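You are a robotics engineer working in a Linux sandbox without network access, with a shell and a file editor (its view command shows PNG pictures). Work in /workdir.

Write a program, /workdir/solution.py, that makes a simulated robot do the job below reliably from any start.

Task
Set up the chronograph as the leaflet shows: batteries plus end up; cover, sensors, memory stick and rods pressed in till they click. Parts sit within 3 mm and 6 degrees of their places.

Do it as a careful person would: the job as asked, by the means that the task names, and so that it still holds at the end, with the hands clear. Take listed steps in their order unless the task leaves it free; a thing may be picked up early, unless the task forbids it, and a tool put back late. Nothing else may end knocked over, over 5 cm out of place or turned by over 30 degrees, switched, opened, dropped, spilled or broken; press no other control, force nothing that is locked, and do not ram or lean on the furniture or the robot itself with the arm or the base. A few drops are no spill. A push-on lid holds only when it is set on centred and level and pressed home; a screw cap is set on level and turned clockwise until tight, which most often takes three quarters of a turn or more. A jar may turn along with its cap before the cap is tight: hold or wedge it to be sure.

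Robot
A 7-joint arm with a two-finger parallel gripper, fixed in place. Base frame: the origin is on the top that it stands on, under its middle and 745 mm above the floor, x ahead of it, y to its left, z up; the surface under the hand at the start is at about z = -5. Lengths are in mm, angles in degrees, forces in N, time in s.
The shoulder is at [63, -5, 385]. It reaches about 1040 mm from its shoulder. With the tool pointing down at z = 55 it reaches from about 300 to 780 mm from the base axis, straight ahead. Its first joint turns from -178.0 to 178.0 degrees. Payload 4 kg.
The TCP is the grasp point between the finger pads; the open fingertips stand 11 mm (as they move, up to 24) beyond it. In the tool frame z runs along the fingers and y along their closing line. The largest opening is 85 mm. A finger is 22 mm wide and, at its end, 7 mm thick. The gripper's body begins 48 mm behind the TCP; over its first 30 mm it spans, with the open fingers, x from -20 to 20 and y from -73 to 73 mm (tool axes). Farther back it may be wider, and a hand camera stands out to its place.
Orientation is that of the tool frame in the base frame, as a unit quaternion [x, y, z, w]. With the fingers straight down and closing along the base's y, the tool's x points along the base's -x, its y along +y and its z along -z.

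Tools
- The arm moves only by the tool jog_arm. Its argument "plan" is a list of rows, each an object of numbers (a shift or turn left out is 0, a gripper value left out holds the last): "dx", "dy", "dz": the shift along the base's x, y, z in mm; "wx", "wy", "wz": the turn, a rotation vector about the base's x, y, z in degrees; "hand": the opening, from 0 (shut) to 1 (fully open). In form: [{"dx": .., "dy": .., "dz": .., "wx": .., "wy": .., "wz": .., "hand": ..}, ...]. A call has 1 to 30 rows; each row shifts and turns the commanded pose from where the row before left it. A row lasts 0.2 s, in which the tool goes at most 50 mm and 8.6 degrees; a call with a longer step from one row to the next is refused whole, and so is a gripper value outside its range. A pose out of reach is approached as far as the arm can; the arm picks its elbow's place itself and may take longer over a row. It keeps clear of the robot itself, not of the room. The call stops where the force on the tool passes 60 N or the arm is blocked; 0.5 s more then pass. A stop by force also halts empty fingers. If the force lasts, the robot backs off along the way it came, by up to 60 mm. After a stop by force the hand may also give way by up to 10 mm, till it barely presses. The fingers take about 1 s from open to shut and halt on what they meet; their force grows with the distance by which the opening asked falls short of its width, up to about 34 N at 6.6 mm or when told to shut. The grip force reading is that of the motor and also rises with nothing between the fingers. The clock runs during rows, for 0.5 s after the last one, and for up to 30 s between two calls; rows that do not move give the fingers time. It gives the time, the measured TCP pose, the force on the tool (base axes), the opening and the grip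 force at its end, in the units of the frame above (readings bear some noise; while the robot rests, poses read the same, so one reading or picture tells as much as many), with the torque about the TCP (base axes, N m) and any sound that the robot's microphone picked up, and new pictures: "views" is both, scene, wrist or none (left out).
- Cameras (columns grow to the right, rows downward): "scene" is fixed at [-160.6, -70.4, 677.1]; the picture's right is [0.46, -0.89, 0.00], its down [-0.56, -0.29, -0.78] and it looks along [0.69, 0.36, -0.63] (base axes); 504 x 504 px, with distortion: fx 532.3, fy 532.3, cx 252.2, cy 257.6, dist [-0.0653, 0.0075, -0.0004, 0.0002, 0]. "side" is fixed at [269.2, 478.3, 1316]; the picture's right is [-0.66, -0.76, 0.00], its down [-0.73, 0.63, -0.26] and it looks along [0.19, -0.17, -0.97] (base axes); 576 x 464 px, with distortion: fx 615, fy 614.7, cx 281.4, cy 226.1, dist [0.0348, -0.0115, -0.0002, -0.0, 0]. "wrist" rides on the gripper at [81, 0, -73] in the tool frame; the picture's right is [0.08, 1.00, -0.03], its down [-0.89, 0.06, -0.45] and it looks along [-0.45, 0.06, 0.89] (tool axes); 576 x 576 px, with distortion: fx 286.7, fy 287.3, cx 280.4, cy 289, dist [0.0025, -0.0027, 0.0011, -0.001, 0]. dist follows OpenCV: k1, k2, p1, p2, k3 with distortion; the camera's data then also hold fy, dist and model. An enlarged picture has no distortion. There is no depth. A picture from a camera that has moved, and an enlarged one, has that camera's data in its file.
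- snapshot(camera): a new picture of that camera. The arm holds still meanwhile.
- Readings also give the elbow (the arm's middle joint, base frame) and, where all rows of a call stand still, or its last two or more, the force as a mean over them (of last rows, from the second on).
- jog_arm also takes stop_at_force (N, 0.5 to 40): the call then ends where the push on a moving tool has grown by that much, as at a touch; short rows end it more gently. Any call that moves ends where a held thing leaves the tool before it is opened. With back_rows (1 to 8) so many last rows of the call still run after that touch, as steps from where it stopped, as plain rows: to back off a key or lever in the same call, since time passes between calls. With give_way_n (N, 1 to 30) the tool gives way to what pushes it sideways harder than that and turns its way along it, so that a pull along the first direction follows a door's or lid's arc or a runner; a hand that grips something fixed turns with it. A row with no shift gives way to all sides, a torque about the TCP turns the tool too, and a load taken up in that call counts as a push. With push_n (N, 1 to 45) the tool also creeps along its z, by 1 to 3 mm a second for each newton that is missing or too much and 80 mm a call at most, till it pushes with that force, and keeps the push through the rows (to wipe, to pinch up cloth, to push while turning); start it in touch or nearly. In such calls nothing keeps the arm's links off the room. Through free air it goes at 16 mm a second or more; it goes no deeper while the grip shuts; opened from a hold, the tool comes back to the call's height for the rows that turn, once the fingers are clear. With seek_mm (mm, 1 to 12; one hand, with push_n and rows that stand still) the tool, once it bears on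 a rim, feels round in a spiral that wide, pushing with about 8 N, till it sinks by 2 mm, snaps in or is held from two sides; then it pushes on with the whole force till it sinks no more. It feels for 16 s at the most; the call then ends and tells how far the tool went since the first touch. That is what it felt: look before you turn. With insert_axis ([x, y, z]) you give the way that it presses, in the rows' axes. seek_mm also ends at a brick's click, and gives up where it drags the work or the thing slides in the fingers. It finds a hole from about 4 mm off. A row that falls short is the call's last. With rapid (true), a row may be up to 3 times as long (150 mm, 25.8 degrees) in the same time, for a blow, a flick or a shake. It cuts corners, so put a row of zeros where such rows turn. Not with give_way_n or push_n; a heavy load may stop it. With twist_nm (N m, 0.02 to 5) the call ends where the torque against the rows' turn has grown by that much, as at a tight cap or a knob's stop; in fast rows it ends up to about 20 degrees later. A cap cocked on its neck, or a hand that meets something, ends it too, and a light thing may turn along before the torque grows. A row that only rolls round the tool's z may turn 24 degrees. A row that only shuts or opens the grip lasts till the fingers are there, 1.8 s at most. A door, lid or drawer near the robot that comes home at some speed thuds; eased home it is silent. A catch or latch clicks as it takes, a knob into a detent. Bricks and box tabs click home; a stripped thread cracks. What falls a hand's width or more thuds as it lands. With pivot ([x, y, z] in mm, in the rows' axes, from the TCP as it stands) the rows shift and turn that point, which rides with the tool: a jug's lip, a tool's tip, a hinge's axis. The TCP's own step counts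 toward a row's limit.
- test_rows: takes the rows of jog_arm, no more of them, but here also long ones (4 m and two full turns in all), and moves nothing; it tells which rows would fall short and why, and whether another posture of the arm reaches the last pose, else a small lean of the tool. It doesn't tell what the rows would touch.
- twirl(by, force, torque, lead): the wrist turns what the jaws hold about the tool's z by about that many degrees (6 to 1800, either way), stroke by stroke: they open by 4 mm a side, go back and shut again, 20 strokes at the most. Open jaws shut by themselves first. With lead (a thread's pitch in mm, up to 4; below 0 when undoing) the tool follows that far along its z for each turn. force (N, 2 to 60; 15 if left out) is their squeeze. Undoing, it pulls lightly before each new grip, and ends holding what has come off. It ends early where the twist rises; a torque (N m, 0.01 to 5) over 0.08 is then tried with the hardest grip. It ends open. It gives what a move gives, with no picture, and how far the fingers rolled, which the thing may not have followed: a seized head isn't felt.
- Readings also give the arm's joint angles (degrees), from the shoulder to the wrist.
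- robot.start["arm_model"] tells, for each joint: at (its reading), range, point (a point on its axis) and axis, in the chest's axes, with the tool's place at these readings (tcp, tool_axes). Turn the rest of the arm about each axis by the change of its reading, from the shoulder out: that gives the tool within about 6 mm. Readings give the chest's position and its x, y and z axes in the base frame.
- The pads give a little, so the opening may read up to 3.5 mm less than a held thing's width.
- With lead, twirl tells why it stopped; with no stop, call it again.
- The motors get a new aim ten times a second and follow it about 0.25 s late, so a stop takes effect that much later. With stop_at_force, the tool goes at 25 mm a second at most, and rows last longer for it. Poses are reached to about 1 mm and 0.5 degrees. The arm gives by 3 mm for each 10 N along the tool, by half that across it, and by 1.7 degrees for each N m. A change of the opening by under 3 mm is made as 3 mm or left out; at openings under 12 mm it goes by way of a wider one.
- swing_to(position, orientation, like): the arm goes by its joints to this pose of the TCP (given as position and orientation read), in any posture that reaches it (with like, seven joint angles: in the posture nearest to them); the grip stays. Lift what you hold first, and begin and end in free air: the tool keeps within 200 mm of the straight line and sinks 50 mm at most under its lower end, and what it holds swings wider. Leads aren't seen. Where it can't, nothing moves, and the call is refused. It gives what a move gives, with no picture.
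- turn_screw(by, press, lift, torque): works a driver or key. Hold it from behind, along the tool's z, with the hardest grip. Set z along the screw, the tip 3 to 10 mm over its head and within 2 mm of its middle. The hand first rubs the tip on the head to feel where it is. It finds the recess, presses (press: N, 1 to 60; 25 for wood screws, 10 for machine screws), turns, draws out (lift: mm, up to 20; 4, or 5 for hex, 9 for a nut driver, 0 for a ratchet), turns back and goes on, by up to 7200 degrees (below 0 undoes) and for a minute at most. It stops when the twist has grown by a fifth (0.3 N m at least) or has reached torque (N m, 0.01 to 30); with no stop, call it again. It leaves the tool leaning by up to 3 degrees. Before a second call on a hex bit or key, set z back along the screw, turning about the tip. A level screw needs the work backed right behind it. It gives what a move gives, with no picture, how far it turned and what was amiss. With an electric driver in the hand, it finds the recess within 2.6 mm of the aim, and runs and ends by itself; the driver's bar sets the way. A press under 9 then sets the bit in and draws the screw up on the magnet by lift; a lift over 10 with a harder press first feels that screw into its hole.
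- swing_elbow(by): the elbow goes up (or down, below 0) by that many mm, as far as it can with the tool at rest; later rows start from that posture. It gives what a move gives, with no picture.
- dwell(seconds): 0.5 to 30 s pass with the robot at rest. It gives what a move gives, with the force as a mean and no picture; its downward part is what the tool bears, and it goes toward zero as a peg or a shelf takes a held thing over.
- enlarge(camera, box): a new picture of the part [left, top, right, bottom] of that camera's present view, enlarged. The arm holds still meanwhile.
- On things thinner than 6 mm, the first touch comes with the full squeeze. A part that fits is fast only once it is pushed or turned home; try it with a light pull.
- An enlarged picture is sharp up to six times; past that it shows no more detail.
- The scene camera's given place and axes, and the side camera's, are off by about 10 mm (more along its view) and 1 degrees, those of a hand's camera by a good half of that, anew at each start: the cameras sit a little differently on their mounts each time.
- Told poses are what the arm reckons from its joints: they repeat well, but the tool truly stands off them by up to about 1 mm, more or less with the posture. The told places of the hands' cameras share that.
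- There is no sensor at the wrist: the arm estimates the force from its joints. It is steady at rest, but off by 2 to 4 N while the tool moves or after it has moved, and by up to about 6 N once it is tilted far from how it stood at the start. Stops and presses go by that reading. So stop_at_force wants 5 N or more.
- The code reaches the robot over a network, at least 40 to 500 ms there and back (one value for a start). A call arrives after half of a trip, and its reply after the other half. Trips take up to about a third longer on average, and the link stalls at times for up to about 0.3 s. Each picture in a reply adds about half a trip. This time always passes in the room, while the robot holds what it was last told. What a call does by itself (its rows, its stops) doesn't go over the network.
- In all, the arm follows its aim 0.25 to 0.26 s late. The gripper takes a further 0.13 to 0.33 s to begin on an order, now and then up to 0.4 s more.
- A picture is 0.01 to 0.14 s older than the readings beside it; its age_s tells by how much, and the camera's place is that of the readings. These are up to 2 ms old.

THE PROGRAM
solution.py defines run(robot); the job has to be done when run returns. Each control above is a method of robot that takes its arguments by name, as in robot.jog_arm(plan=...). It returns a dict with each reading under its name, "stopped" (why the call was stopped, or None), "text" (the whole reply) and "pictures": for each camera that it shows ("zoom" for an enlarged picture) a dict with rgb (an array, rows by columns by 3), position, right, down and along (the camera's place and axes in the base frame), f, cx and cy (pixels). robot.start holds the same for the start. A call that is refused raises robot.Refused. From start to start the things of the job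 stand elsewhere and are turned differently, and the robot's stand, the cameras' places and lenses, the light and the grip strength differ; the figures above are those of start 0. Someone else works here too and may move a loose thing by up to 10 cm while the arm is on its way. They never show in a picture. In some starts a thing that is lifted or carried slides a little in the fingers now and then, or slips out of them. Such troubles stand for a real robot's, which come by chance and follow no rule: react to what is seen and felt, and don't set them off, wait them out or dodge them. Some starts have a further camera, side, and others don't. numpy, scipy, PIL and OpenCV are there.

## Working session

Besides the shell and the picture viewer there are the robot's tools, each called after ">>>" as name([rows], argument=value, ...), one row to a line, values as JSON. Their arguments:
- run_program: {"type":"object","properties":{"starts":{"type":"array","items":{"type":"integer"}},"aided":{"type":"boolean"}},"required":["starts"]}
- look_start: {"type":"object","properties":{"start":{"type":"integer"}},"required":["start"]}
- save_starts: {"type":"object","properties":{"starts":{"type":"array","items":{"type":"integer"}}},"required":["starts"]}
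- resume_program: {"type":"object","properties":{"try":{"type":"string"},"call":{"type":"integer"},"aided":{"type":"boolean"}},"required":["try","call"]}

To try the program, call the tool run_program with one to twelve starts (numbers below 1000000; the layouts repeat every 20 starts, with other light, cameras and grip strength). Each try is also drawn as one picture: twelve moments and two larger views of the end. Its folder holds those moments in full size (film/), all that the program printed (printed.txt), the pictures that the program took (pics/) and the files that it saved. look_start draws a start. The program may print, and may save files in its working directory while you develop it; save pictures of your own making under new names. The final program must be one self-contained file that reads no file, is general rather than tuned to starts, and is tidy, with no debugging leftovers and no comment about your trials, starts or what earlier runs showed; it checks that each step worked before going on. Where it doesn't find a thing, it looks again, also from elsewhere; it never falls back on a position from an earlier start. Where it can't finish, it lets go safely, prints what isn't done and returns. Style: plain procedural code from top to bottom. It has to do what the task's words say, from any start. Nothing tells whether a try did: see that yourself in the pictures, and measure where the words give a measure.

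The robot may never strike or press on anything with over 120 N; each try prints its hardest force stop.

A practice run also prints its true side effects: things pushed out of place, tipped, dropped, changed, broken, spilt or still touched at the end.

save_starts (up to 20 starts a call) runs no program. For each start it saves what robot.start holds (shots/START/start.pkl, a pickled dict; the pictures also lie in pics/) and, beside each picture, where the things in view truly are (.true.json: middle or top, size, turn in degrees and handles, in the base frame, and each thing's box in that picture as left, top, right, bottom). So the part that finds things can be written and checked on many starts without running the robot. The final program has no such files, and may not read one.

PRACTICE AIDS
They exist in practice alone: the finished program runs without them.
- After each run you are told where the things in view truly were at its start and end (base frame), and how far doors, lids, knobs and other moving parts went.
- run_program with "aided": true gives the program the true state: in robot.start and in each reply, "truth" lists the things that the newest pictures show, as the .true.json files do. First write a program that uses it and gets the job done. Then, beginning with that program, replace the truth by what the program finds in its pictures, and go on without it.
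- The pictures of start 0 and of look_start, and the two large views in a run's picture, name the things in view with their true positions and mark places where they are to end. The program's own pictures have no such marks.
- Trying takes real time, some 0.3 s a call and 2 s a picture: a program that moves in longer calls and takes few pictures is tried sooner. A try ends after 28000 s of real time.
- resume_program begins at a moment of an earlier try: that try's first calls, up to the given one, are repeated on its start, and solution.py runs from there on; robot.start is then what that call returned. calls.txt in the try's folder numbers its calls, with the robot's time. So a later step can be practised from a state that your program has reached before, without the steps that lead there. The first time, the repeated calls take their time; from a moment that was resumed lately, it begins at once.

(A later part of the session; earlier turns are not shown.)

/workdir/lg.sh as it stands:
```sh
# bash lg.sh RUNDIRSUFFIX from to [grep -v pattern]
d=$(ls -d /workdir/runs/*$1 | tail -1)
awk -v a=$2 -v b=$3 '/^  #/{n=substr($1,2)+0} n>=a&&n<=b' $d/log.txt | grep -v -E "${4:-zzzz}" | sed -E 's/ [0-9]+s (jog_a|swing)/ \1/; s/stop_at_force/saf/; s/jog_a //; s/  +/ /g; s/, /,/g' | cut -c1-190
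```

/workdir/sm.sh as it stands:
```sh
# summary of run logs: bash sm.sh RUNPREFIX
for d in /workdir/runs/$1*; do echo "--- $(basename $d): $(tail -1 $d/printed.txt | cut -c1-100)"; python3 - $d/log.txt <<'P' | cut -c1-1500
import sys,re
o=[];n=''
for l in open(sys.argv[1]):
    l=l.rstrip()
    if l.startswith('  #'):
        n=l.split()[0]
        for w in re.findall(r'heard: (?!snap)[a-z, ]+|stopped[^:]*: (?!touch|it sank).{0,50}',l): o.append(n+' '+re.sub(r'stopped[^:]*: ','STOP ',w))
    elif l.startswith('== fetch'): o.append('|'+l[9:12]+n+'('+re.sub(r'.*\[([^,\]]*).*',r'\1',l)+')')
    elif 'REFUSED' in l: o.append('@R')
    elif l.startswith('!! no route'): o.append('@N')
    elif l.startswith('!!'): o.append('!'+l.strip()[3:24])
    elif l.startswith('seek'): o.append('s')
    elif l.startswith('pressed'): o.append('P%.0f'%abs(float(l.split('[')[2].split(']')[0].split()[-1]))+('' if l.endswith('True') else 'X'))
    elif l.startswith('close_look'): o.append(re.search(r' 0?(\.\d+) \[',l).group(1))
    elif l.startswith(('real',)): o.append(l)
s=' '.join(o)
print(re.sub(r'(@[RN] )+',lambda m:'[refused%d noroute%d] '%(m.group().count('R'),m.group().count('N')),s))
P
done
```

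```bash
cd /workdir && bash sm.sh 019; grep -h felt runs/019*/log.txt | cut -c1-11 | tr '\n' ' '
```

```text
--- 019_start26: The chronograph is set up.
|bat#65(2.2) .43 P0 .48 |bat#99(3.6) .44 P1 .45 |bat#128(2.3) .47 P1 .49 |cov#156(6.0) .62 s P31 |gre#193(1.7) .56 P14 |red#226(2.8) .6 |sti#248(2.9) .53 s |rod#273(2.7) .35 P35 |rod#308(1.7) .28 P36 |rod#343(2.1) .29 P30 |rod#378(1.7) .3 P31 |scr#413(2.5) .63 P1 .42 |scr#441(1.7) .65 !find_again base #542 heard: thud stopped !dropped !find_again screen |scr#559(1.7) .63 P1 .45 real 1058 cpu 128
--- 019_start27: The chronograph is set up.
|bat#64(3.4) .3 !find_again battery |bat#69(3.3) .32 !find_again base P2 .49 |bat#109(1.9) .41 P1 .49 |bat#140(1.8) .42 P0 .53 |cov#168(1.8) .67 s P34 |gre#203(1.7) .57 P38 |red#239(3.3) .55 P33 |sti#275(3.1) .48 s P20 |rod#315(2.6) .42 P27 |rod#351(1.8) .4 P26 |rod#384(1.7) .34 P49 |rod#422(1.6) .34 P17 |scr#454(2.5) .63 P0 .44 |scr#484(1.8) .64 P1 .46 real 874 cpu 83
--- 019_start28: The chronograph is set up.
|bat#87(1.7) .46 P1 .48 |bat#116(1.7) .37 P0 .45 |bat#144(1.8) .46 P1 .45 |cov#172(4.0) .71 P11 |gre#202(1.8) .51 P31 |red#236(2.2) .45 P32 |sti#274(2.9) .49 P13 |rod#312(2.2) .34 P27 |rod#346(1.7) .35 P17 |rod#379(1.7) .35 P24 |rod#413(1.6) .35 P17 |scr#446(3.3) .66 P1 .5 |scr#476(1.8) .64 P0 .47 real 819 cpu 81
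--- 019_start29: The chronograph is set up.
|bat#60(4.8) .44 P0 .52 |bat#95(1.7) .41 P1 .47 |bat#123(1.9) .44 P1 .43 |cov#151(1.8) .43 s P25 |gre#185(3.7) .59 P12 |red#216(6.4) .54 [refused1 noroute0] P34 |sti#255(5.3) .45 |rod#280(3.4) .42 P37 |rod#317(2.6) .39 P30 |rod#351(1.7) .43 s P48 |rod#391(1.7) .39 P42 |scr#428(4.6) .63 P5 .61 |scr#458(1.8) .66 P0 .51 real 821 cpu 79
--- 019_start30: The chronograph is set up.
|bat#69(6.5) .38 P3 .5 |bat#101(1.7) .38 P3 .48 |bat#129(1.8) .51 P2 .47 |cov#160(2.0) .44 s P33 |gre#196(3.4) .52 P8 |red#226(1.7) .53 P1 |sti#255(7.2) .52 s |rod#281(2.5) .38 |rod#306(1.7) .33 P15 |rod#337(1.7) .3 P25 |rod#370(1.7) .29 P13 |scr#401(1.7) .66 P1 .54 |scr#431(1.7) .64 P0 .53 real 809 cpu 87
--- 019_start31: The chronograph is set up.
|bat#63(1.7) .46 P1 .5 |bat#94(1.8) .39 P0 .47 |bat#125(1.8) .53 P1 .49 |cov#157(15.6) .61 s |gre#180(1.7) .46 P36 |red#221(2.2) .53 P28 |sti#257(5.2) .56 |rod#282(2.6) .4 P17 |rod#314(1.7) .4 s P18 |rod#349(1.7) .4 P14 |rod#380(1.7) .46 P17 |scr#412(3.8) .63 P1 .57 |scr#443(1.8) .67 P1 .57 real 836 cpu 81
felt -0.410 felt 0.5543 felt -0.737 felt 0.6866 felt 0.3447 felt -0.059 
```

```bash
cd /workdir && bash lg.sh 019_start26 451 560 ' pic ' | cut -c1-150 | head -75
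```

```text
 #451 d=[-0.1,0.0,40.0] -> [358.6,145.2,70.4] F [2.9,-3.1,-1.3] w 42.8
 first 0.96 [ 0.02 0.36 -0. -0.01 -0.25 -0.02 -0.28 -0.01]
in_hand screen 0.96 [ 0.02 0.36 -0.28 -0.01 -0.25 -0.02] 0.7
 #453 swing -> [357.7,144.9,159.9] F [0.5,-2.3,0.7] w 42.8 q [ 26 28 0 127 0 25 -33]
 #454 swing -> [267.2,262.8,278.5] F [2.2,-2.8,-0.1] w 42.8 q [ 50 13 -1 118 0 49 31]
 #455 swing -> [265.8,261.7,237.7] F [2.5,-2.2,-0.2] w 42.8 q [ 50 18 -1 122 0 40 30]
base 0.5 [-0.51 0.08 0. 0. 0. -0.06]
!! find_again base
 #458 swing -> [90.2,307.3,281.6] F [2.2,-3.8,0.6] w 42.8 q [ 58 12 -31 121 8 49 56]
 merit 0.0 [-0.56 0.08 0. 0. 0. 0.28]
 #460 swing -> [206.3,281.2,281.5] F [1.9,-3.2,0.4] w 42.8 q [ 51 12 -13 120 3 49 -66]
 merit 0.16 [-0.39 0.08 -0. 0. 0. -0.03]
 #462 swing -> [206.3,281.2,281.6] F [2.0,-3.2,0.4] w 42.8 q [ 51 12 -13 120 3 49 -66]
candidates base 1 [(0.18,[145,279,18])]
 #464 swing -> [206.3,281.2,281.6] F [2.0,-3.2,0.3] w 42.8 q [ 51 12 -13 120 3 49 -66]
candidates base 1 [(0.16,[144,279,18])]
 #466 swing -> [206.3,281.2,281.6] F [2.0,-3.2,0.4] w 42.8 q [ 51 12 -13 120 3 49 -66]
 #472 swing -> [174.3,333.3,281.4] F [0.6,-1.9,-1.0] w 42.8 q [ 58 16 -16 114 6 51 -18]
 #478 swing -> [111.9,330.8,281.5] F [1.9,-1.9,-1.3] w 42.8 q [ 55 16 -32 116 11 50 28]
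candidates base 12 [(0.12,[145,278,18])]
 #484 swing -> [142.1,340.1,281.4] F [1.2,-1.8,0.3] w 42.8 q [ 63 16 -16 114 5 50 8]
candidates base 1 [(0.16,[144,279,18])]
 #486 swing -> [248.9,386.6,440.1] F [3.0,-1.5,-0.5] w 42.8 q [ 46 20 -1 81 -24 87 110]
 #490 swing -> [339.6,174.9,440.6] F [3.6,-2.2,0.3] w 42.8 q [ 10 7 0 98 -24 86 117]
 #494 swing -> [490.0,-1.1,439.7] F [2.8,-1.5,-0.3] w 42.8 q [-18 20 0 81 -25 88 111]
 #498 swing -> [347.4,-180.3,440.5] F [2.2,-2.7,-1.1] w 42.8 q [-52 8 3 97 -24 86 117]
 #502 swing -> [178.3,-243.1,440.1] F [2.5,-1.9,0.9] w 42.8 q [-77 0 14 106 -23 87 120]
 #506 swing -> [9.4,-285.4,440.2] F [3.2,-2.4,-0.6] w 42.8 q [-118 2 8 104 -24 86 120]
candidates base 18 [(0.34,[145,278,18]),(0.12,[173,274,18])]
 #510 swing -> [359.4,-92.9,349.1] F [1.1,-2.9,0.6] w 42.8 q [-30 9 -4 109 -9 68 52]
 #511 swing -> [173.4,333.0,281.5] F [2.4,-2.4,-0.5] w 42.8 q [ 57 16 -17 114 6 51 -17]
candidates base 1 [(0.19,[145,278,18])]
 #513 swing -> [206.2,280.3,281.5] F [2.5,-2.5,-1.5] w 42.8 q [ 50 12 -15 120 4 49 -67]
candidates base 1 [(0.16,[145,279,18])]
 #515 swing -> [235.3,277.3,281.5] F [1.6,-2.3,1.1] w 42.8 q [ 58 12 0 118 0 50 -57]
candidates base 1 []
 #517 swing -> [129.9,393.8,440.1] F [4.5,-3.0,-0.5] w 42.8 q [ 62 16 2 87 -25 86 113]
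 #521 swing -> [347.7,318.8,439.6] F [2.5,-2.4,0.4] w 42.8 q [ 29 20 -2 82 -24 87 110]
 #525 swing -> [473.1,118.1,440.1] F [2.3,-2.1,-0.1] w 42.8 q [ -1 20 2 82 -25 88 111]
 #529 swing -> [473.0,-118.9,440.1] F [2.1,-1.1,-0.4] w 42.8 q [-34 20 0 82 -25 87 111]
 #533 swing -> [313.4,-282.1,440.4] F [3.3,-1.3,-0.1] w 42.8 q [-66 13 3 91 -25 86 114]
 #537 swing -> [115.4,-315.0,440.4] F [3.2,-2.4,-0.8] w 42.8 q [-98 6 5 100 -24 86 118]
candidates base 18 [(0.27,[144,278,18]),(0.11,[171,275,18])]
 #541 swing -> [386.6,-36.7,347.5] F [2.2,-3.9,-1.0] w 42.8 q [-20 11 -6 107 -9 68 50]
 #542 swing -> [366.0,140.8,317.9] F [1.3,-2.8,1.5] w 22.0 q [ 11 11 -9 112 -5 58 25] heard: thud stopped: the held thing left the tool
 #543 swing -> [197.2,310.9,281.2] F [1.4,-2.6,0.1] w 0.0 q [ 53 15 -16 116 5 50 -41]
candidates base 0 []
candidates base 0 []
candidates base 0 []
!! dropped
!! find_again screen
 #544 swing -> [420.9,147.6,269.2] F [3.0,-2.4,0.6] w 0.0 q [ 21 21 -1 109 0 50 -22]
 merit 0.0 [16.17 5.16 0. 0. 0. 5.21]
 #546 swing -> [387.2,200.4,269.7] F [-0.2,-2.1,-0.9] w 0.0 q [ 30 20 -2 110 1 50 28]
 merit 0.0 [18.39 5.57 0. 0. 0. 6.01]
 #548 swing -> [225.9,366.2,262.1] F [2.0,-3.6,-1.4] w 0.0 q [ 64 23 -2 107 1 50 -7]
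candidates screen 1 [(0.18,[-12,242,6]),(0.12,[283,221,6]),(0.1,[286,244,6])]
 #550 swing -> [15.6,297.0,269.8] F [1.5,-2.6,0.2] w 0.0 q [ 61 15 -44 123 14 47 -54]
candidates screen 1 []
 #552 swing -> [335.7,253.9,269.8] F [1.6,-2.4,0.5] w 0.0 q [ 41 19 -2 112 1 49 -14]
candidates screen 1 []
 #554 swing -> [337.7,277.0,269.6] F [2.6,-3.1,-0.5] w 0.0 q [ 43 21 -2 109 1 51 -16]
candidates screen 1 []
candidates screen 1 [(0.25,[261,190,20]),(0.23,[274,473,20]),(0.18,[-12,242,6]),(0.13,[277,234,20])]
 #556 swing -> [313.0,222.5,283.9] F [3.6,-2.1,-0.3] w 0.0 q [ 39 13 -2 117 1 50 -12]
candidates screen 1 [(0.23,[140,203,20]),(0.15,[124,191,6]),(0.13,[267,287,20])]
 #558 swing -> [258.5,251.9,283.5] F [1.0,-2.5,-0.5] w 0.0 q [ 49 11 -3 119 1 49 38]
candidates screen 1 [(0.49,[408,112,6]),(0.13,[262,205,20]),(0.1,[270,109,20])]
== fetch screen (-115,0) [1.7,2.1,2.5]
 #560 d=[0,0,0] -> [258.6,251.9,283.5] F [1.0,-2.6,-0.5] w 54.9
```

```bash
cd /workdir && bash lg.sh 019_start27 398 421 ' pic ' | cut -c1-120; bash lg.sh 019_start29 378 390 ' pic ' | cut -c1-120
```

```text
 first 0.75 [-0.02 0.21 -0. 0.07 0.19 -0. -0.67 -0.1 ]
in_hand rod 0.75 [-0.02 0.21 -0.68 0.07 0.19 -0. ] 0.8
 #399 saf=12 d=[-0.7,-0.8,-34.5] -> [439.6,207.2,167.8] F [2.0,-1.2,1.8] w 11.9
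 #400 saf=12 d=[0.2,-0.2,-6.5] -> [439.2,206.9,161.4] F [1.4,-0.2,2.3] w 11.9
 #401 saf=12 d=[0.6,0.1,-4.1] -> [440.2,206.3,157.4] F [0.9,0.3,1.8] w 11.9
creep err [ 0.43 -0.66 0.11 -0.01 -0.01 -0.26] rim 24.0
 #402 saf=7 d=[-0.4,0.7,-34.1] -> [440.4,206.7,132.3] F [-0.9,-0.4,0.3] w 11.9 stopped in row 21: touch
touch [ 0.63 -0.26 1.01 0.1 0.04 0.25]
 #403 d=[0,0,0] -> [440.4,206.7,132.2] F [-0.7,-0.3,-0.3] w 20.5
 #404 d=[0.3,0.2,60.0] -> [440.0,206.9,192.6] F [0.0,-2.1,0.2] w 20.8
 #405 d=[0,0,0] -> [440.0,206.8,192.4] F [0.2,-2.2,0.0] w 0.0
 #406 swing -> [439.5,206.7,221.6] F [0.7,-1.3,1.2] w 0.0 q [ 28 30 -1 105 1 46 25]
touch rod 0.0
 #407 saf=12 d=[0.2,0.2,-20.7] -> [439.5,206.8,200.5] F [-0.1,-1.7,1.5] w 0.0
 #408 saf=12 d=[0.2,0.1,-5.6] -> [439.9,207.1,194.8] F [-0.7,-1.4,0.2] w 0.0
 #409 saf=7 d=[-0.2,-0.2,-21.9] -> [440.6,207.0,181.8] F [0.1,-0.7,2.1] w 0.0 stopped in row 13: touch
touch [ 0.86 0.08 0.89 -0.1 0.2 -0. ]
 #410 d=[0.2,0.1,-2.1] -> [441.1,207.2,181.7] F [0.3,-1.2,5.1] w 0.0
 #411 d=[0.2,0.0,-2.1] -> [441.7,207.4,181.5] F [0.4,-0.8,8.6] w 0.0
 #412 d=[0.2,0.1,-2.1] -> [442.4,208.1,181.5] F [0.5,-1.4,13.2] w 0.0
 #413 d=[0.2,0.0,-2.1] -> [443.7,208.9,181.3] F [0.6,-1.4,16.7] w 0.0
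 #414 d=[0.2,0.0,-2.1] -> [443.7,209.1,181.3] F [0.8,-1.2,20.4] w 0.0
 #415 d=[0.3,0.0,-2.1] -> [444.0,209.2,181.2] F [-1.6,-2.1,27.1] w 0.0
 #416 d=[-0.2,-0.1,-2.1] -> [444.0,209.3,181.0] F [-2.2,-3.0,31.0] w 0.0
 #417 d=[-0.3,-0.3,-2.1] -> [444.0,209.3,181.0] F [-3.9,-3.0,35.3] w 0.0
 #418 d=[-0.6,-0.3,-2.1] -> [443.9,209.3,180.9] F [-3.8,-2.7,39.0] w 0.0
 #419 d=[-0.6,-0.3,-2.1] -> [443.8,209.3,180.9] F [-3.7,-2.6,42.6] w 0.0
 #420 d=[-0.6,-0.2,-2.1] -> [441.2,208.3,180.0] F [-7.9,-5.6,49.6] w 0.0 heard: snap
pressed [ 1.46 1.38 -0.91 0.26 -0.51 -0. ] [-7.2 -4.2 49.4] True
 #421 d=[0.9,0.9,23.3] -> [439.9,206.9,180.7] F [-0.5,-1.2,3.4] w 0.0
 #378 saf=7 d=[0.8,0.4,-21.9] -> [451.3,-100.4,171.2] F [-0.3,1.3,2.8] w 0.0 stopped in row 13: touch
touch [ 1.43 0.09 0.96 -0.13 -0.1 0.01]
 #379 d=[0.0,-0.5,-2.1] -> [451.1,-100.8,171.0] F [0.2,1.9,5.5] w 0.0
 #380 d=[0.1,-0.4,-2.1] -> [452.4,-101.7,170.7] F [0.0,2.1,9.6] w 0.0
 #381 d=[0.1,-0.3,-2.1] -> [453.0,-102.4,170.7] F [-0.6,2.9,13.7] w 0.0
 #382 d=[-0.0,-0.2,-2.1] -> [454.1,-103.2,170.7] F [-0.3,3.2,19.4] w 0.0
 #383 d=[0.0,-0.1,-2.1] -> [454.8,-103.7,170.6] F [0.0,2.8,23.4] w 0.0
 #384 d=[0.1,-0.2,-2.1] -> [455.0,-103.9,170.5] F [-1.2,3.6,28.0] w 0.0
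 #385 d=[-0.1,-0.0,-2.1] -> [455.0,-103.8,170.5] F [-2.4,4.0,32.6] w 0.0
 #386 d=[-0.4,0.0,-2.1] -> [455.0,-103.6,170.4] F [-2.3,3.6,36.4] w 0.0
 #387 d=[-0.3,-0.0,-2.1] -> [454.9,-103.8,170.3] F [-2.9,4.6,40.6] w 0.0
 #388 d=[-0.5,0.2,-2.1] -> [454.9,-103.8,170.3] F [-3.9,4.2,45.1] w 0.0
 #389 d=[-0.7,0.1,-2.1] -> [452.4,-101.6,169.7] F [-6.2,5.7,50.1] w 0.0 heard: snap
pressed [ 2.53 -1.11 -0.54 -0.21 -0.9 0.13] [-5.7 1.9 47.8] True
 #390 d=[1.6,1.5,23.3] -> [449.6,-100.7,170.2] F [1.6,1.7,1.6] w 0.0
```

```bash
cd /workdir && wc -l src/*.py && cat src/f_job.py
```

```text
  164 src/a_core.py
  264 src/b_arm.py
  311 src/c_fit.py
  281 src/d_find.py
  104 src/e_work.py
  343 src/f_job.py
 1467 total
# ---------------------------------------------------------------- checking on things

def close_look(part, pose, span, slack=(8, 8, 0, 0, 0, 8)):
    """The merit and the pose of a part near a pose, in a picture from where the hand is."""
    top = 25 if part["kind"] == "rod" else 0
    point = apply(scaled(part["kind"], pose), [0, 0, top])[0]
    picture = zoom(point, length(size_of(part["kind"])) / 2 - top + span)
    merit, seen = examine(picture, part, [pose], span, slack)
    #D log('close_look', part['kind'], round(merit, 2), gap(pose, seen))
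    return merit, seen


def find_again(thing, point=None):
    """Looks for a thing that may have been moved, or have fallen near point. Tells whether it was found."""
    kind, pictures = thing["kind"], []
    #D log('!! find_again', kind)
    if thing["on"] and not find_again(thing["on"]):
        return False
    for _ in range(2):
        pictures += look_at(thing["pose"][:3, 3], length(size_of(kind)) / 2 + 35, pictures)
        for picture in pictures[-1:]:
            merit, pose = examine(picture, thing, [thing["pose"]], 5 if thing["on"] else 15)
            #D log('   merit', round(merit, 2), gap(thing['pose'], pose))
            if merit > (FAIR if thing["on"] else SURE):
                put(thing, pose)
                return True
    thing.update(lost=True, on=None, depth=0.0)
    return search_about(thing["pose"][:3, 3] if point is None else point, thing)


def check_in_hand(unsure=False):
    """Measures how the part lies in the fingers, in which it may have slid. Tells whether it shows there."""
    part, believed = job["held"], job["in hand"]
    kind, size = part["kind"], size_of(part["kind"])
    picture = zoom((job["tool"] @ believed)[:3, 3], length(size) / 2 + 8)
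    to_camera, down = np.linalg.inv(camera(picture)) @ job["tool"], -job["tool"][2, :3]

    def fit_from(guess, slack):
        """x: a shift and turn, a slide downward, and an error of the camera in judging distance."""
        def lie(x):
            return moved(guess, x[:6] + x[6] * np.r_[down, 0, 0, 0])

        def views(x):
            return [to_camera @ scaled(kind, lie(x)) @ stretch(1 + x[7])]

        x, share, count = fit([picture], part, views, slack, (4, 3, 2, 1.2, 0.8))
        #D DBG['x'] = x
        return share * min(1.0, count / 10), lie(x)

    share, seen = fit_from(believed, (0.3, 0.3, 0.3, 0.3, 0.7, 1, 4, 0.015))
    #D log('   first', round(share, 2), DBG['x'] * [1, 1, 1, 1, 1, 1, 1, 100])
    if unsure or share < 0.6:
        guesses = [moved(believed, np.r_[sunk * down + [ahead, 0, 0], 0, tipped, 0])
                   for sunk, ahead, tipped in grid((-5, 0, 6, 12), (0, -6, 6), (0, -14, 14)).T]
        fits = [(share + 0.03, seen)] + [fit_from(guess, (4, 1, 4, 2, 10, 4, 0, 0.004)) for guess in guesses]
        share, seen = max(fits, key=lambda one: one[0])
    change = length(apply(seen, corners(kind)) - apply(believed, corners(kind))).max()
    #D log('in_hand', kind, round(share, 2), gap(believed, seen), round(change, 1))
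    if share > 0.5 and (kind not in ROUND or change > 1.8):
        job["in hand"] = seen
    return share > 0.5


def check_base(seat):
    """Measures the base anew from where the hand is, most finely at a seat. Tells whether it shows there."""
    base = job["base"]
    spot = apply(scaled("base", base["pose"]), [*seat, 18])[0]
    pictures = [zoom(base["pose"][:3, 3], 170), zoom(spot, 60)]
    pose, share = refine(pictures, base, base["pose"], (3, 3, 0, 0, 0, 1))
    #D log('base', round(share, 2), gap(base['pose'], pose))
    if share > 0.55:
        put(base, refine(pictures[1:], base, pose, (0.5, 0.5, 0, 0, 0, 0), (1, 0.6))[0])
    return share > 0.55


# ---------------------------------------------------------------- taking a part

def creep(pose, way, distances):
    """Nears a pose from the given side in ever shorter steps. Tells whether nothing was in the way."""
    for distance in distances:
        goal = shift(*distance * np.asarray(way)) @ pose
        step = 5 if length(gap(job["tool"], goal)[:3]) > 20 else 2
        if not glide(goal, step, rest=2, stop_at_force=12):
            return False
    return True


def grasp(part, plan, tool):
    """Goes down to a part, grips it and lifts it. Tells whether it is in the hand."""
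    if creep(tool, -tool[:3, 2], (22, 6, 0)):
        #D log('creep err', gap(tool, job['tool']))
        set_opening(0)
        if plan["width"] - 3.5 < job["opening"] < (plan["opening"] - 2 if plan["rough"] else plan["width"] + 2):
            centred = shift(y=-(np.linalg.inv(job["tool"]) @ tool)[1, 3]) @ np.linalg.inv(job["tool"]) @ part["pose"]
            job.update({"held": part, "in hand": centred, "rough": plan["rough"]})
            glide(shift(z=part["depth"] + 8) @ job["tool"], 5, stop_at_force=35)
            glide(job["tool"] @ shift(z=-40), 10)
            return True
    #D log('!! grasp failed', job['opening'], plan['width'])
    set_opening(plan["opening"])
    glide(tool @ shift(z=-65), 10)
    return False


def fetch(part, seat):
    """Takes a part up, in a grip that suits its seat. Tells whether that worked."""
    for attempt in range(5):
        options = plans(part, seat)
        #D log('== fetch', part['kind'], seat, [round(p['cost'], 1) for p in options[:3]])
        for plan in options[attempt // 2:][:5] or options:
            set_opening(plan["opening"])
            if travel(plan["tool"] @ shift(z=-65), plan["joints"]):
                merit, pose = close_look(part, part["pose"], 7)
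                tool = pose @ np.linalg.inv(part["pose"]) @ plan["tool"]
                if merit > (FAIR if part["on"] or attempt else SURE):
                    put(part, pose)
                    cost, _ = way_costs(taking_ways(part, tool[None]), hand_balls(job["opening"]), [part], margin=-4)
                    if np.isfinite(cost[0]) and grasp(part, plan, tool):
                        return True
                break
        if not find_again(part):
            return False
    return False


# ---------------------------------------------------------------- setting a part down

def carry_over(goals, height):
    """Carries the held part to above the handiest of some poses; gives that one's index, or None."""
    ways = setting_ways(goals @ np.linalg.inv(job["in hand"]), height)
    for margin in (0.8, -1.5):
        cost, joints = way_costs(ways, hand_balls(job["opening"] + 9), [job["held"]], margin)
        index = first_reached(ways[:, 0], cost, joints)
        if index is not None and not dropped():
            return index
    return None


def lower(tool):
    """Lowers the hand toward a pose, and a little past it, till it touches."""
    glide(shift(z=-8) @ tool, 1.5, rest=0, stop_at_force=7)
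    #D log('touch', gap(tool, job['tool']))


def above(tool):
    """How much higher than in that pose the hand is."""
    return job["tool"][2, 3] - tool[2, 3]


def ease_off(idle):
    """Rises till the hand hardly presses; idle is the force that it read in free air."""
    for _ in range(4):
        push = job["force"][2] - idle[2]
        if push > 4:
            glide(shift(z=push / STIFFNESS) @ job["tool"], 4)


def let_go():
    """Opens the fingers a little and backs away from the part."""
    part = job["held"]
    part.update(pose=job["tool"] @ job["in hand"], on=None, depth=0.0)
    set_opening(job["opening"] + 9)
    job["held"] = None
    glide(job["tool"] @ shift(z=-60), 10)


def insert(part, goal):
    """Brings the held part down into its seat, feeling for it if need be. Tells whether it went in."""
    kind, tool, clicks = part["kind"], goal @ np.linalg.inv(job["in hand"]), job["clicks"]
    rim, over, still = way_in(kind, "rim"), way_in(kind, "over"), [np.zeros(6)] * 6
    if creep(tool, (0, 0, 1), (over + 12, over + 6, over + 2)) and not dropped():
        #D log('creep err', gap(shift(z=over + 2) @ tool, job['tool']), 'rim', round(rim, 1))
        idle = job["force"]
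        lower(tool)
        if rim - 4 < above(tool) < rim + 7 and not dropped():
            ease_off(idle)
            jog(still, push_n=12, seek_mm=2.5, insert_axis=[0, 0, -1])
            #D log('seek', gap(tool, job['tool']))
        entered = above(tool) < max(rim - 2.5, 5) or job["clicks"] > clicks
        if entered and above(tool) > 2 and job["clicks"] == clicks and not dropped():
            jog(still, push_n=15, insert_axis=[0, 0, -1])
            #D log('push', gap(tool, job['tool']))
        ease_off(idle)
        if entered and not dropped():
            return True
    #D log('!! insert failed')
    glide(shift(z=over + 12 - above(tool)) @ job["tool"], 4)
    glide(job["tool"] @ shift(z=-35), 10)
    return False


def set_in(part, seat):
    """Carries the held part to its seat, sets it in and lets go. Tells whether that worked."""
    kind, base = part["kind"], job["base"]
    for attempt in range(4):
        index = carry_over(seat_pose(kind, seat) @ alike(kind), way_in(kind, "over"))
        if index is None:
            return False
        if not check_base(seat):
            if not find_again(base):
                return False
            continue
        check_in_hand(unsure=attempt > 0)
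        goal = seat_pose(kind, seat) @ alike(kind)[index]
        if insert(part, goal):
            let_go()
            part.update(pose=goal, on=base, depth=way_in(kind, "over"))
            return True
    return False


def set_down(pose):
    """Lowers the held part toward a pose till it touches, and lets go."""
    tool = pose @ np.linalg.inv(job["in hand"])
    if creep(tool, (0, 0, 1), (12,)):
        idle = job["force"]
        lower(tool)
        ease_off(idle)
    let_go()


def put_aside(part):
    """Stands the held part on a free spot of the table and lets go. Tells whether that worked."""
    spots = free_spots(part)
    #D log('!! put_aside', len(spots))
    index = carry_over(spots, 0) if len(spots) else None
    if index is None:
        return False
    if not job["rough"]:
        check_in_hand()
    set_down(spots[index])
    part["pose"] = spots[index]
    return True


# ---------------------------------------------------------------- making a part fast

def touch(point, thing):
    """Sets the shut fingers on a thing from above. Gives the tool's pose that would have them at that point,
    or None if there is no way to it, and the force that was read in free air."""
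    heading, tilt = grid(bearing(job["tool"][:, 0]) + np.arange(0, 360, 30), (0, 12, -12, 24, -24))
    tools = shift(*point) @ downward(heading, tilt) @ shift(9 * np.sign(tilt), 0, -fingertip(0))
    ways = np.stack([shift(z=40) @ tools, shift(z=2) @ tools], axis=1)
    cost, joints = way_costs(ways, hand_balls(0), [thing])
    set_opening(0)
    index = first_reached(ways[:, 0], cost + abs(tilt) / 6, joints)
    #D log('touch', thing['kind'], index is not None and tilt[index])
    if index is None:
        return None, None
    creep(tools[index], (0, 0, 1), (20, 14))
    idle = job["force"]
    lower(tools[index])
    return tools[index], idle


def press_home(part):
    """Presses on a part's top, harder and harder, till it clicks or, having no catch, is all the way down.
    Tells whether it went home."""
    catch, clicks, sunk = STEPS[part["kind"]]["clicks"], job["clicks"], np.zeros(6)
    tool, idle = touch(apply(part["pose"], [0, 0, size_of(part["kind"])[2] / 2])[0], part)
    if tool is None:
        return False
    for _ in range(16):
        push, proud = job["force"] - idle, above(tool)
        home = job["clicks"] > clicks if catch else abs(proud) < 2
        if home or proud < -3 or push[2] > (15 if not catch else 38 if proud > 3 else 44):
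            break
        step = np.r_[(push[:2] / 2).clip(-5, 5), -5.5, 0, 0, 0] / STIFFNESS
        jog([step / 2] * 2 + [np.zeros(6)] * 2)
        sunk += step
    #D log('pressed', gap(tool, job['tool']), job['force'] - idle, home)
    jog([-sunk / 5] * 5)
    glide(shift(z=50) @ tool, 10)
    return home


def sits_right(part):
    """Whether a picture shows the part in its seat."""
    pictures = []
    for _ in range(4):
        merit, pose = close_look(part, part["pose"], 3, (2, 2, 0, 0, 0, 3))
        off = gap(part["pose"], pose)
        if merit > FAIR and length(off[:3]) < 3 and length(off[3:]) < 6:
            return True
        pictures += look_at(part["pose"][:3, 3], 100, pictures)
    return False


# ---------------------------------------------------------------- the job

def mount(kind, seat):
    """Takes a loose part of that kind to a seat and makes it fast there. Tells whether that worked."""
    loose = [part for part in job["things"] if part["kind"] == kind and part["on"] is not job["base"]]
    part = max(loose, key=lambda part: abs(length(part["pose"][:2, 3] - SHOULDER[:2]) - 450))
    clicks = job["clicks"]
    for _ in range(6):
        if not fetch(part, seat):
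            return False
        if not job["rough"] and not dropped():
            check_in_hand()
        if not job["rough"] and set_in(part, seat):
            home = job["clicks"] > clicks or press_home(part) or press_home(part)
            if home and (STEPS[kind]["clicks"] or sits_right(part)):
                #D log('SEATED', kind)
                return True
            #D log('!! NOT SEATED', kind, home)
            continue
        if not dropped() and not put_aside(part) and not dropped():
            return False
        #D log('!! dropped' if dropped() else 'aside')
        below = np.r_[job["tool"][:2, 3], job["table"]]
        job["held"] = None
        if not find_again(part, below):
            return False
    return False


def begin(robot):
    job.clear()
    job.update({"robot": robot, "lens": robot.start["pictures"]["wrist"], "camera fix": np.eye(4),
                "scale": 1.0, "leaflet scale": 1.0, "table": -5.0, "things": [], "ground": [np.zeros(2)],
                "area": np.zeros((1, 3)), "held": None, "clicks": 0})
    note(robot.start)
    job["mount"] = np.linalg.inv(job["tool"]) @ told_camera(job["lens"])
    glide(shift(z=90) @ job["tool"], 40)


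def run(robot):
    begin(robot)
    missing = take_stock()
    #D log('STOCK', missing, job['scale'], job['table'], gap(np.eye(4), job['camera fix'])); [log('  ', t['kind'], t['pose'][:3, 3], round(bearing(t['pose'][:, 0]))) for t in job['things']]
    if missing:
        print(f"Nothing is done: the {missing} was not found.")
        return
    todo = [(kind, seat) for kind, step in STEPS.items()
            for seat in sorted(step["seats"], key=lambda seat: length(seat_pose(kind, seat)[:3, 3] - SHOULDER))]
    while todo and mount(*todo[0]):
        todo.pop(0)
    if job["held"] and not put_aside(job["held"]):
        pose = job["tool"] @ job["in hand"]
        set_down(shift(z=job["table"] - apply(pose, corners(job["held"]["kind"]))[:, 2].min()) @ pose)
    look_at(job["base"]["pose"][:3, 3], 200)
    print("Not done: " + ", ".join(kind for kind, _ in todo) if todo else "The chronograph is set up.")
```

```bash
cd /workdir && cat src/d_find.py
```

```text
# ---------------------------------------------------------------- finding things

RED, GREEN, BLUE, YELLOW, DARK = (1, -1, 0), (-0.8, 1, -0.2), (-1, 0, 1), (0.8, 0.7, -1), (-0.7, -0.3, 0)
PATCHES = {  # what catches the eye on a thing: its colour, radius and place, and how sure that place is
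    "base": [(RED, 9, (140, 0, 18), 16), (GREEN, 9, (-140, 0, 18), 16)],
    "leaflet": [(DARK, 40, (96.8, -103.6, 1), 35)],
    "block": [(YELLOW, 9, (27.5, -82.5, 29), 10), (DARK, 7, (27.5, 27.5, 12), 8)],
    "screen": [(DARK, 4.5, (0, 38, 7), 6)], "cover": [(DARK, 28, (0, 0, 0), 28)],
    "green sensor": [(GREEN, 19, (0, 0, 0), 12)], "red sensor": [(RED, 19, (0, 0, 0), 12)],
    "battery": [(BLUE, 8, (0, 0, -8), 8)], "stick": [(YELLOW, 9, (0, 0, 6), 10)], "rod": [(DARK, 5, (0, 0, 63), 8)],
}
LEAST_TINT = {"green sensor": 0.45, "red sensor": 0.5, "battery": 0.25, "stick": 0.3, "cover": -0.3}
SURE = 0.32  # the merit from which on a close look proves a find
FAIR = 0.2  # the merit that bears out a thing where it is expected


def patches(picture, colour, radius):
    """The pixels at which round patches of that colour stand out most, each with its contrast."""
    eye = camera(picture)
    shrink = max(1.0, radius * picture["f"] * -eye[2, 2] / (eye[2, 3] - job["table"]) / 4)
    small = cv2.resize(picture["tone"] @ np.float32(colour), None, None, 1 / shrink, 1 / shrink, cv2.INTER_AREA)
    small = cv2.GaussianBlur(small, (0, 0), 1.6)
    ring = [np.pad(small, 9, "edge")[9 + int(v):, 9 + int(u):][:len(small), :small.shape[1]]
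            for u, v in circle(0, 0, 0, 17, 12)[:, :2]]
    contrast = cv2.GaussianBlur(small - np.sort(ring, axis=0)[8], (0, 0), 1.2)
    rows, columns = np.nonzero((contrast == cv2.dilate(contrast, np.ones((9, 9)))) & (contrast > 0.1))
    found = [(contrast[v, u], (np.array([u, v]) + 0.5) * shrink - 0.5) for v, u in zip(rows, columns)]
    return sorted(found, key=lambda patch: -patch[0])[:40]


def rests(kind, fallen):
    """The poses in which a thing can rest on the level z = 0, but for its turn about z."""
    turns = [turn("x", 60 if kind == "leaflet" else 0)]
    if fallen:
        turns += [turn("y", 90)] + ([] if kind in ("battery", "rod", "screen") else [turn("x", 90), turn("x", 180)])
    return [shift(z=np.abs(rest[2, :3]) @ size_of(kind) / 2) @ rest for rest in turns]


def level_at(point):
    """The height of what a thing dropped there comes to lie on."""
    for thing in known():
        half = size_of(thing["kind"]) / 2
        within = np.all(np.abs(apply(np.linalg.inv(thing["pose"]), point)[0, :2]) < half[:2])
        if within and thing["kind"] in ("base", "block"):
            return thing["pose"][2, 3] + half[2]
    return job["table"]


def leads(pictures, kind, patch, fallen):
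    """Where such a patch shows, the most striking first, each with the pose that puts the patch at the origin."""
    colour, radius, place, span = patch
    seen = [(contrast, pixel, picture) for picture in pictures for contrast, pixel in patches(picture, colour, radius)]
    seen.sort(key=lambda one: -one[0] / (150 + outside(at_height(one[2], one[1], job["table"]))))
    found = []
    for rest in rests(kind, fallen):
        anchor, kept = apply(scaled(kind, rest), place)[0], []
        for _, pixel, picture in seen:
            level = level_at(at_height(picture, pixel, job["table"] + 30 + anchor[2])) if fallen else job["table"]
            point = at_height(picture, pixel, level + anchor[2])
            twins = [other["told"] for other, at, _ in kept if length(at - point) < span + 6]
            fresh = len(twins) < 2 and all(length(gap(twin, picture["told"])) > 20 for twin in twins)
            if fresh and length(point[:2]) < 1100 and in_view(picture, point[None])[0]:
                kept.append((picture, point, shift(*-anchor) @ rest))
                if len(kept) > 6 + len(pictures):
                    break
        found += kept
    return found


def examine(picture, thing, poses, span, slack=(8, 8, 0, 0, 0, 8)):
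    """The best fit near these poses, and its merit: about 0.5 where the thing is there."""
    tries = sorted((slide(picture, thing, pose, span) for pose in poses), key=lambda one: -one[0])
    spans = [width for width in (9, 6, 4) if width < span / 2] + [3, 2, 1.2, 0.8]
    fits = [refine([picture], thing, pose, slack, spans) for _, pose in tries[:2]]
    merits = [share * slide(picture, thing, pose, 0.7)[0] for pose, share in fits]
    return max(merits), fits[np.argmax(merits)][0]


def colour_suits(picture, thing, pose):
    """Whether a thing shows more of its own colour than the picture as a whole does."""
    if thing["kind"] not in LEAST_TINT:
        return True
    colour, _, place, _ = PATCHES[thing["kind"]][0]
    pose = scaled(thing["kind"], pose) @ shift(*place)
    facing = min(SIZE[thing["kind"]]) / 2 * unit(apply(np.linalg.inv(pose), camera(picture)[:3, 3])[0, :2])
    points = apply(pose, [(*facing, z) for z in range(-14, 7, 4)])
    points = points[in_view(picture, points, thing)]
    least = np.median(picture["tone"][::8, ::8] @ colour) + LEAST_TINT[thing["kind"]]
    return len(points) > 0 and np.median(sample(picture["tone"], project(picture, points)) @ colour) > least


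def candidates(pictures, thing, fallen=False, height_slack=0):
    """Poses at which the pictures may show a thing, as (merit, pose, picture), the best first."""
    kind, found, kept = thing["kind"], [], []
    for patch in PATCHES[kind]:
        for picture, point, rest in leads(pictures, kind, patch, fallen):
            across = length((np.abs(rest[:3, :3]) @ size_of(kind))[:2])
            count = 1 if kind in ROUND and rest[2, 2] > 0.9 else int(np.clip(across / 2, 25, 75))
            poses = shift(*point) @ turn("z", np.arange(count) * 360 / count) @ rest
            merit, pose = examine(picture, thing, poses, patch[3], (8, 8, height_slack, 0, 0, 8))
            if merit > 0.1 and colour_suits(picture, thing, pose):
                found.append((merit, pose, picture))
    taken = [other["pose"] for other in known() if other["kind"] == kind and other is not thing]
    for one in sorted(found, key=lambda one: -one[0] / (500 + outside(one[1][:3, 3]))):
        if all(length(gap(one[1], pose)[:3]) > (10 if kind in ROUND else 20) for pose in taken):
            kept.append(one)
            taken.append(one[1])
    #D log('candidates', kind, len(pictures), [(round(m, 2), p[:3, 3].round().astype(int).tolist()) for m, p, _ in kept[:4]])
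    return kept


# ---------------------------------------------------------------- looking about

def survey(again=False):
    """Pictures of the whole table from high above; again, from other places than at first."""
    places = [(-80, 320), (-48, 380), (-16, 430), (16, 430), (48, 430), (80, 400)]
    if again:
        places = [(-100, 290), (-64, 270), (-32, 340), (0, 430), (32, 330), (64, 430)]
    pictures = []
    for azimuth, out in places[::1 if job["joints"][0] < 10 else -1]:
        if go_to_one((shift(*SHOULDER[:2]) @ turn("z", azimuth) @ shift(out, 0, 440) @ downward(90, 26))[None]):
            width = job["lens"]["rgb"].shape[1]
            pictures += [take(width * np.array([left, 0.12, left + 0.5, 0.62])) for left in (0, 0.25, 0.5)]
    return pictures


def look_at(point, radius, earlier=()):
    """A list with one picture of a place, from where it shows well and otherwise than in the earlier pictures."""
    heading, tilt, distance = grid(np.arange(0, 360, 30), (-15, 0, 12), (370, 480, 620))
    poses = viewing(point, heading, tilt, distance)
    eyes = (poses @ job["mount"])[:, :3, 3]
    cost = np.where(poses[:, 2, 3] > 225, distance / 250 + np.abs(tilt) / 30, np.inf)
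    for spot in point + np.vstack([circle(0, 0, 0, 0.7 * radius, 6)[:, :3], np.zeros(3)]):
        cost += 0.8 * ~unhidden(eyes, spot[None])
    for picture in earlier:
        cost += 5 * (length(unit(eyes - point) - unit(camera(picture)[:3, 3] - point)) < 0.3)
    return [zoom(point, radius)] if go_to_one(poses, cost) else []


def look_round(point, radius):
    """Pictures of the ground round a point, from three sides."""
    wide, close = [], []
    for _ in range(3):
        for picture in look_at(point, radius, wide):
            wide.append(picture)
            close += [zoom(point + spot, 0.6 * radius) for spot in circle(0, 0, 0, 1.1 * radius, 4)[:, :3]]
    return close


def search(pictures, thing, fallen=False):
    """Finds a thing that the pictures hint at, if a closer look bears that out. Tells whether it did."""
    kind = thing["kind"]
    for hint, pose, _ in candidates(pictures, thing, fallen)[:3]:
        if hint > SURE and not fallen:
            claim(kind, pose)
        close = []
        for _ in range(1 + (hint > FAIR)):
            close += look_at(pose[:3, 3], length(size_of(kind)) / 2 + 35, close)
            for merit, found, _ in candidates(close[-1:], thing, fallen)[:1]:
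                if merit > SURE:
                    put(thing, found)
                    claim(kind, found)
                    return True
    return False


def search_about(point, thing):
    """Looks for a thing round a point, then all over the table. A part may have fallen over."""
    reach = length(size_of(thing["kind"])) / 2
    for look in (lambda: look_at(point, reach + 130), lambda: look_round(point, 280), lambda: survey(True), survey):
        pictures = look()
        if any(search(pictures, thing, fallen) for fallen in (False, True)[:1 + (thing["kind"] in STEPS)]):
            return True
    return False


def find_unscaled(pictures, thing, scale):
    """Finds a thing of unknown scale, which follows from its standing on the table."""
    for merit, pose, picture in candidates(pictures, thing, height_slack=25)[:1]:
        if merit > FAIR:
            eye = camera(picture)[:3, 3]
            factor = (eye[2] - job["table"]) / (eye[2] - pose[2, 3] + rests(thing["kind"], False)[0][2, 3])
            job[scale] *= factor
            put(thing, shift(*(factor - 1) * (pose[:3, 3] - eye)) @ pose)
            return True
    return False


def views_of_base(base):
    """Close pictures of the base with the hand turned and tilted in many ways."""
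    pictures, top = [], apply(scaled("base", base["pose"]), [0, 0, 18])[0]
    for heading, tilt, distance in ((130, 8, 290), (60, 20, 300), (0, 0, 290), (-60, 35, 310), (-130, 8, 290)):
        aside, lean, back = grid((0, -20, 20), (0, -10, 10, -20), (0, 50, 100))
        poses = viewing(top, bearing(top - SHOULDER) + heading + aside, tilt + lean, distance + back)
        if go_to_one(poses, np.abs(aside) / 20 + np.abs(lean) / 10 + back / 50):
            pictures.append(zoom(top, 185))
    return pictures


def calibrate(base, pictures, felt=None):
    """Finds the camera's true place on the hand, the kit's scale and the table's height from views of the base.

    felt is the height of the base's top, where that is known by touch.
    """
    sightings = []
    for picture in pictures:
        pose = slide(picture, base, slide(picture, base, base["pose"], 30)[1], 10)[1]
        pose, share = refine([picture], base, pose, (10, 10, 25, 2, 2, 3), (8, 6, 4, 3, 2, 1.2, 0.8))
        edges = seen_edges(picture, base, np.linalg.inv(camera(picture)) @ scaled("base", pose))
        if share > 0.6 and len(edges["points"]) > 0.45 * edges["total"]:
            sightings.append((picture, edges))
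    if len(sightings) < 5:
        return False
    slack = np.array([5, 5, 12, 0.7, 0.7, 0.7, 15, 15, 15, 0, 0, 3, 0.05])

    def misses(numbers):
        x, rows = numbers * slack, [numbers]
        pose = scaled("base", moved(base["pose"], x[6:12])) @ stretch(1 + x[12])
        rows.append([0 if felt is None else 10 * (apply(pose, [0, 0, 18])[0, 2] - felt)])
        for picture, edges in sightings:
            view = np.linalg.inv(camera(picture) @ nudge(x)) @ pose
            miss = pixels(picture, apply(view, edges["points"])) - edges["places"]
            rows.append(0.2 * (miss / edges["density"][:, None]).ravel())
        return np.concatenate(rows)

    best = least_squares(misses, np.zeros(len(slack))).x * slack
    job["camera fix"] = job["camera fix"] @ nudge(best)
    job["scale"] *= 1 + best[12]
    base["pose"] = moved(base["pose"], best[6:12])
    job["table"] = base["pose"][2, 3] - size_of("base")[2] / 2
    return True


def settle_heights(base, pictures):
    """Feels the height of the base's top, and corrects the camera and all heights by it."""
    spot, table = apply(scaled("base", base["pose"]), [74, 5, 18])[0], job["table"]
    tool, _ = touch(spot, base)
    if tool is not None:
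        felt = spot[2] + above(tool)
        glide(shift(z=50) @ tool, 10)
        calibrate(base, pictures, felt)
        #D log('felt', felt - spot[2], job['table'] - table)
        for thing in job["things"]:
            if thing is not base:
                thing["pose"] = shift(z=job["table"] - table) @ thing["pose"]


def take_stock():
    """Finds the base, the leaflet and the parts. Gives what is missing, if anything."""
    base, leaflet, pictures = new_thing("base"), new_thing("leaflet"), []
    job["base"] = base
    for again in (False, True):
        pictures += survey(again)
        base["lost"] = leaflet["lost"] = True
        found = [find_unscaled(pictures, base, "scale"), find_unscaled(pictures, leaflet, "leaflet scale")]
        base_views = pictures + views_of_base(base) if all(found) else []
        if calibrate(base, base_views):
            break
    else:
        return "leaflet" if leaflet["lost"] else "base"
    leaflet["lost"] = True
    find_unscaled(pictures, leaflet, "leaflet scale")
    for thing in (base, leaflet):
        thing["lost"] = False
        claim(thing["kind"], thing["pose"])
    middle = base["pose"][:3, 3]
    for kind in ["green sensor", "red sensor", "block", "screen", "screen", "cover"] + ["battery"] * 3:
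        thing = new_thing(kind)
        for inside, x, y, depth in IN_BLOCK if kind == "block" else ():
            place = np.array([x, y, 12 - depth + SIZE[inside][2] / 2]) * job["scale"]
            new_thing(inside, shift(*place), thing, depth * job["scale"])
        if not search(pictures, thing):
            pictures += look_round(middle, 300)
            if not search(pictures, thing) and not search_about(base["pose"][:3, 3], thing):
                return kind
        if kind == "block":
            middle = thing["pose"][:3, 3]
    settle_heights(base, base_views)
    return None
```

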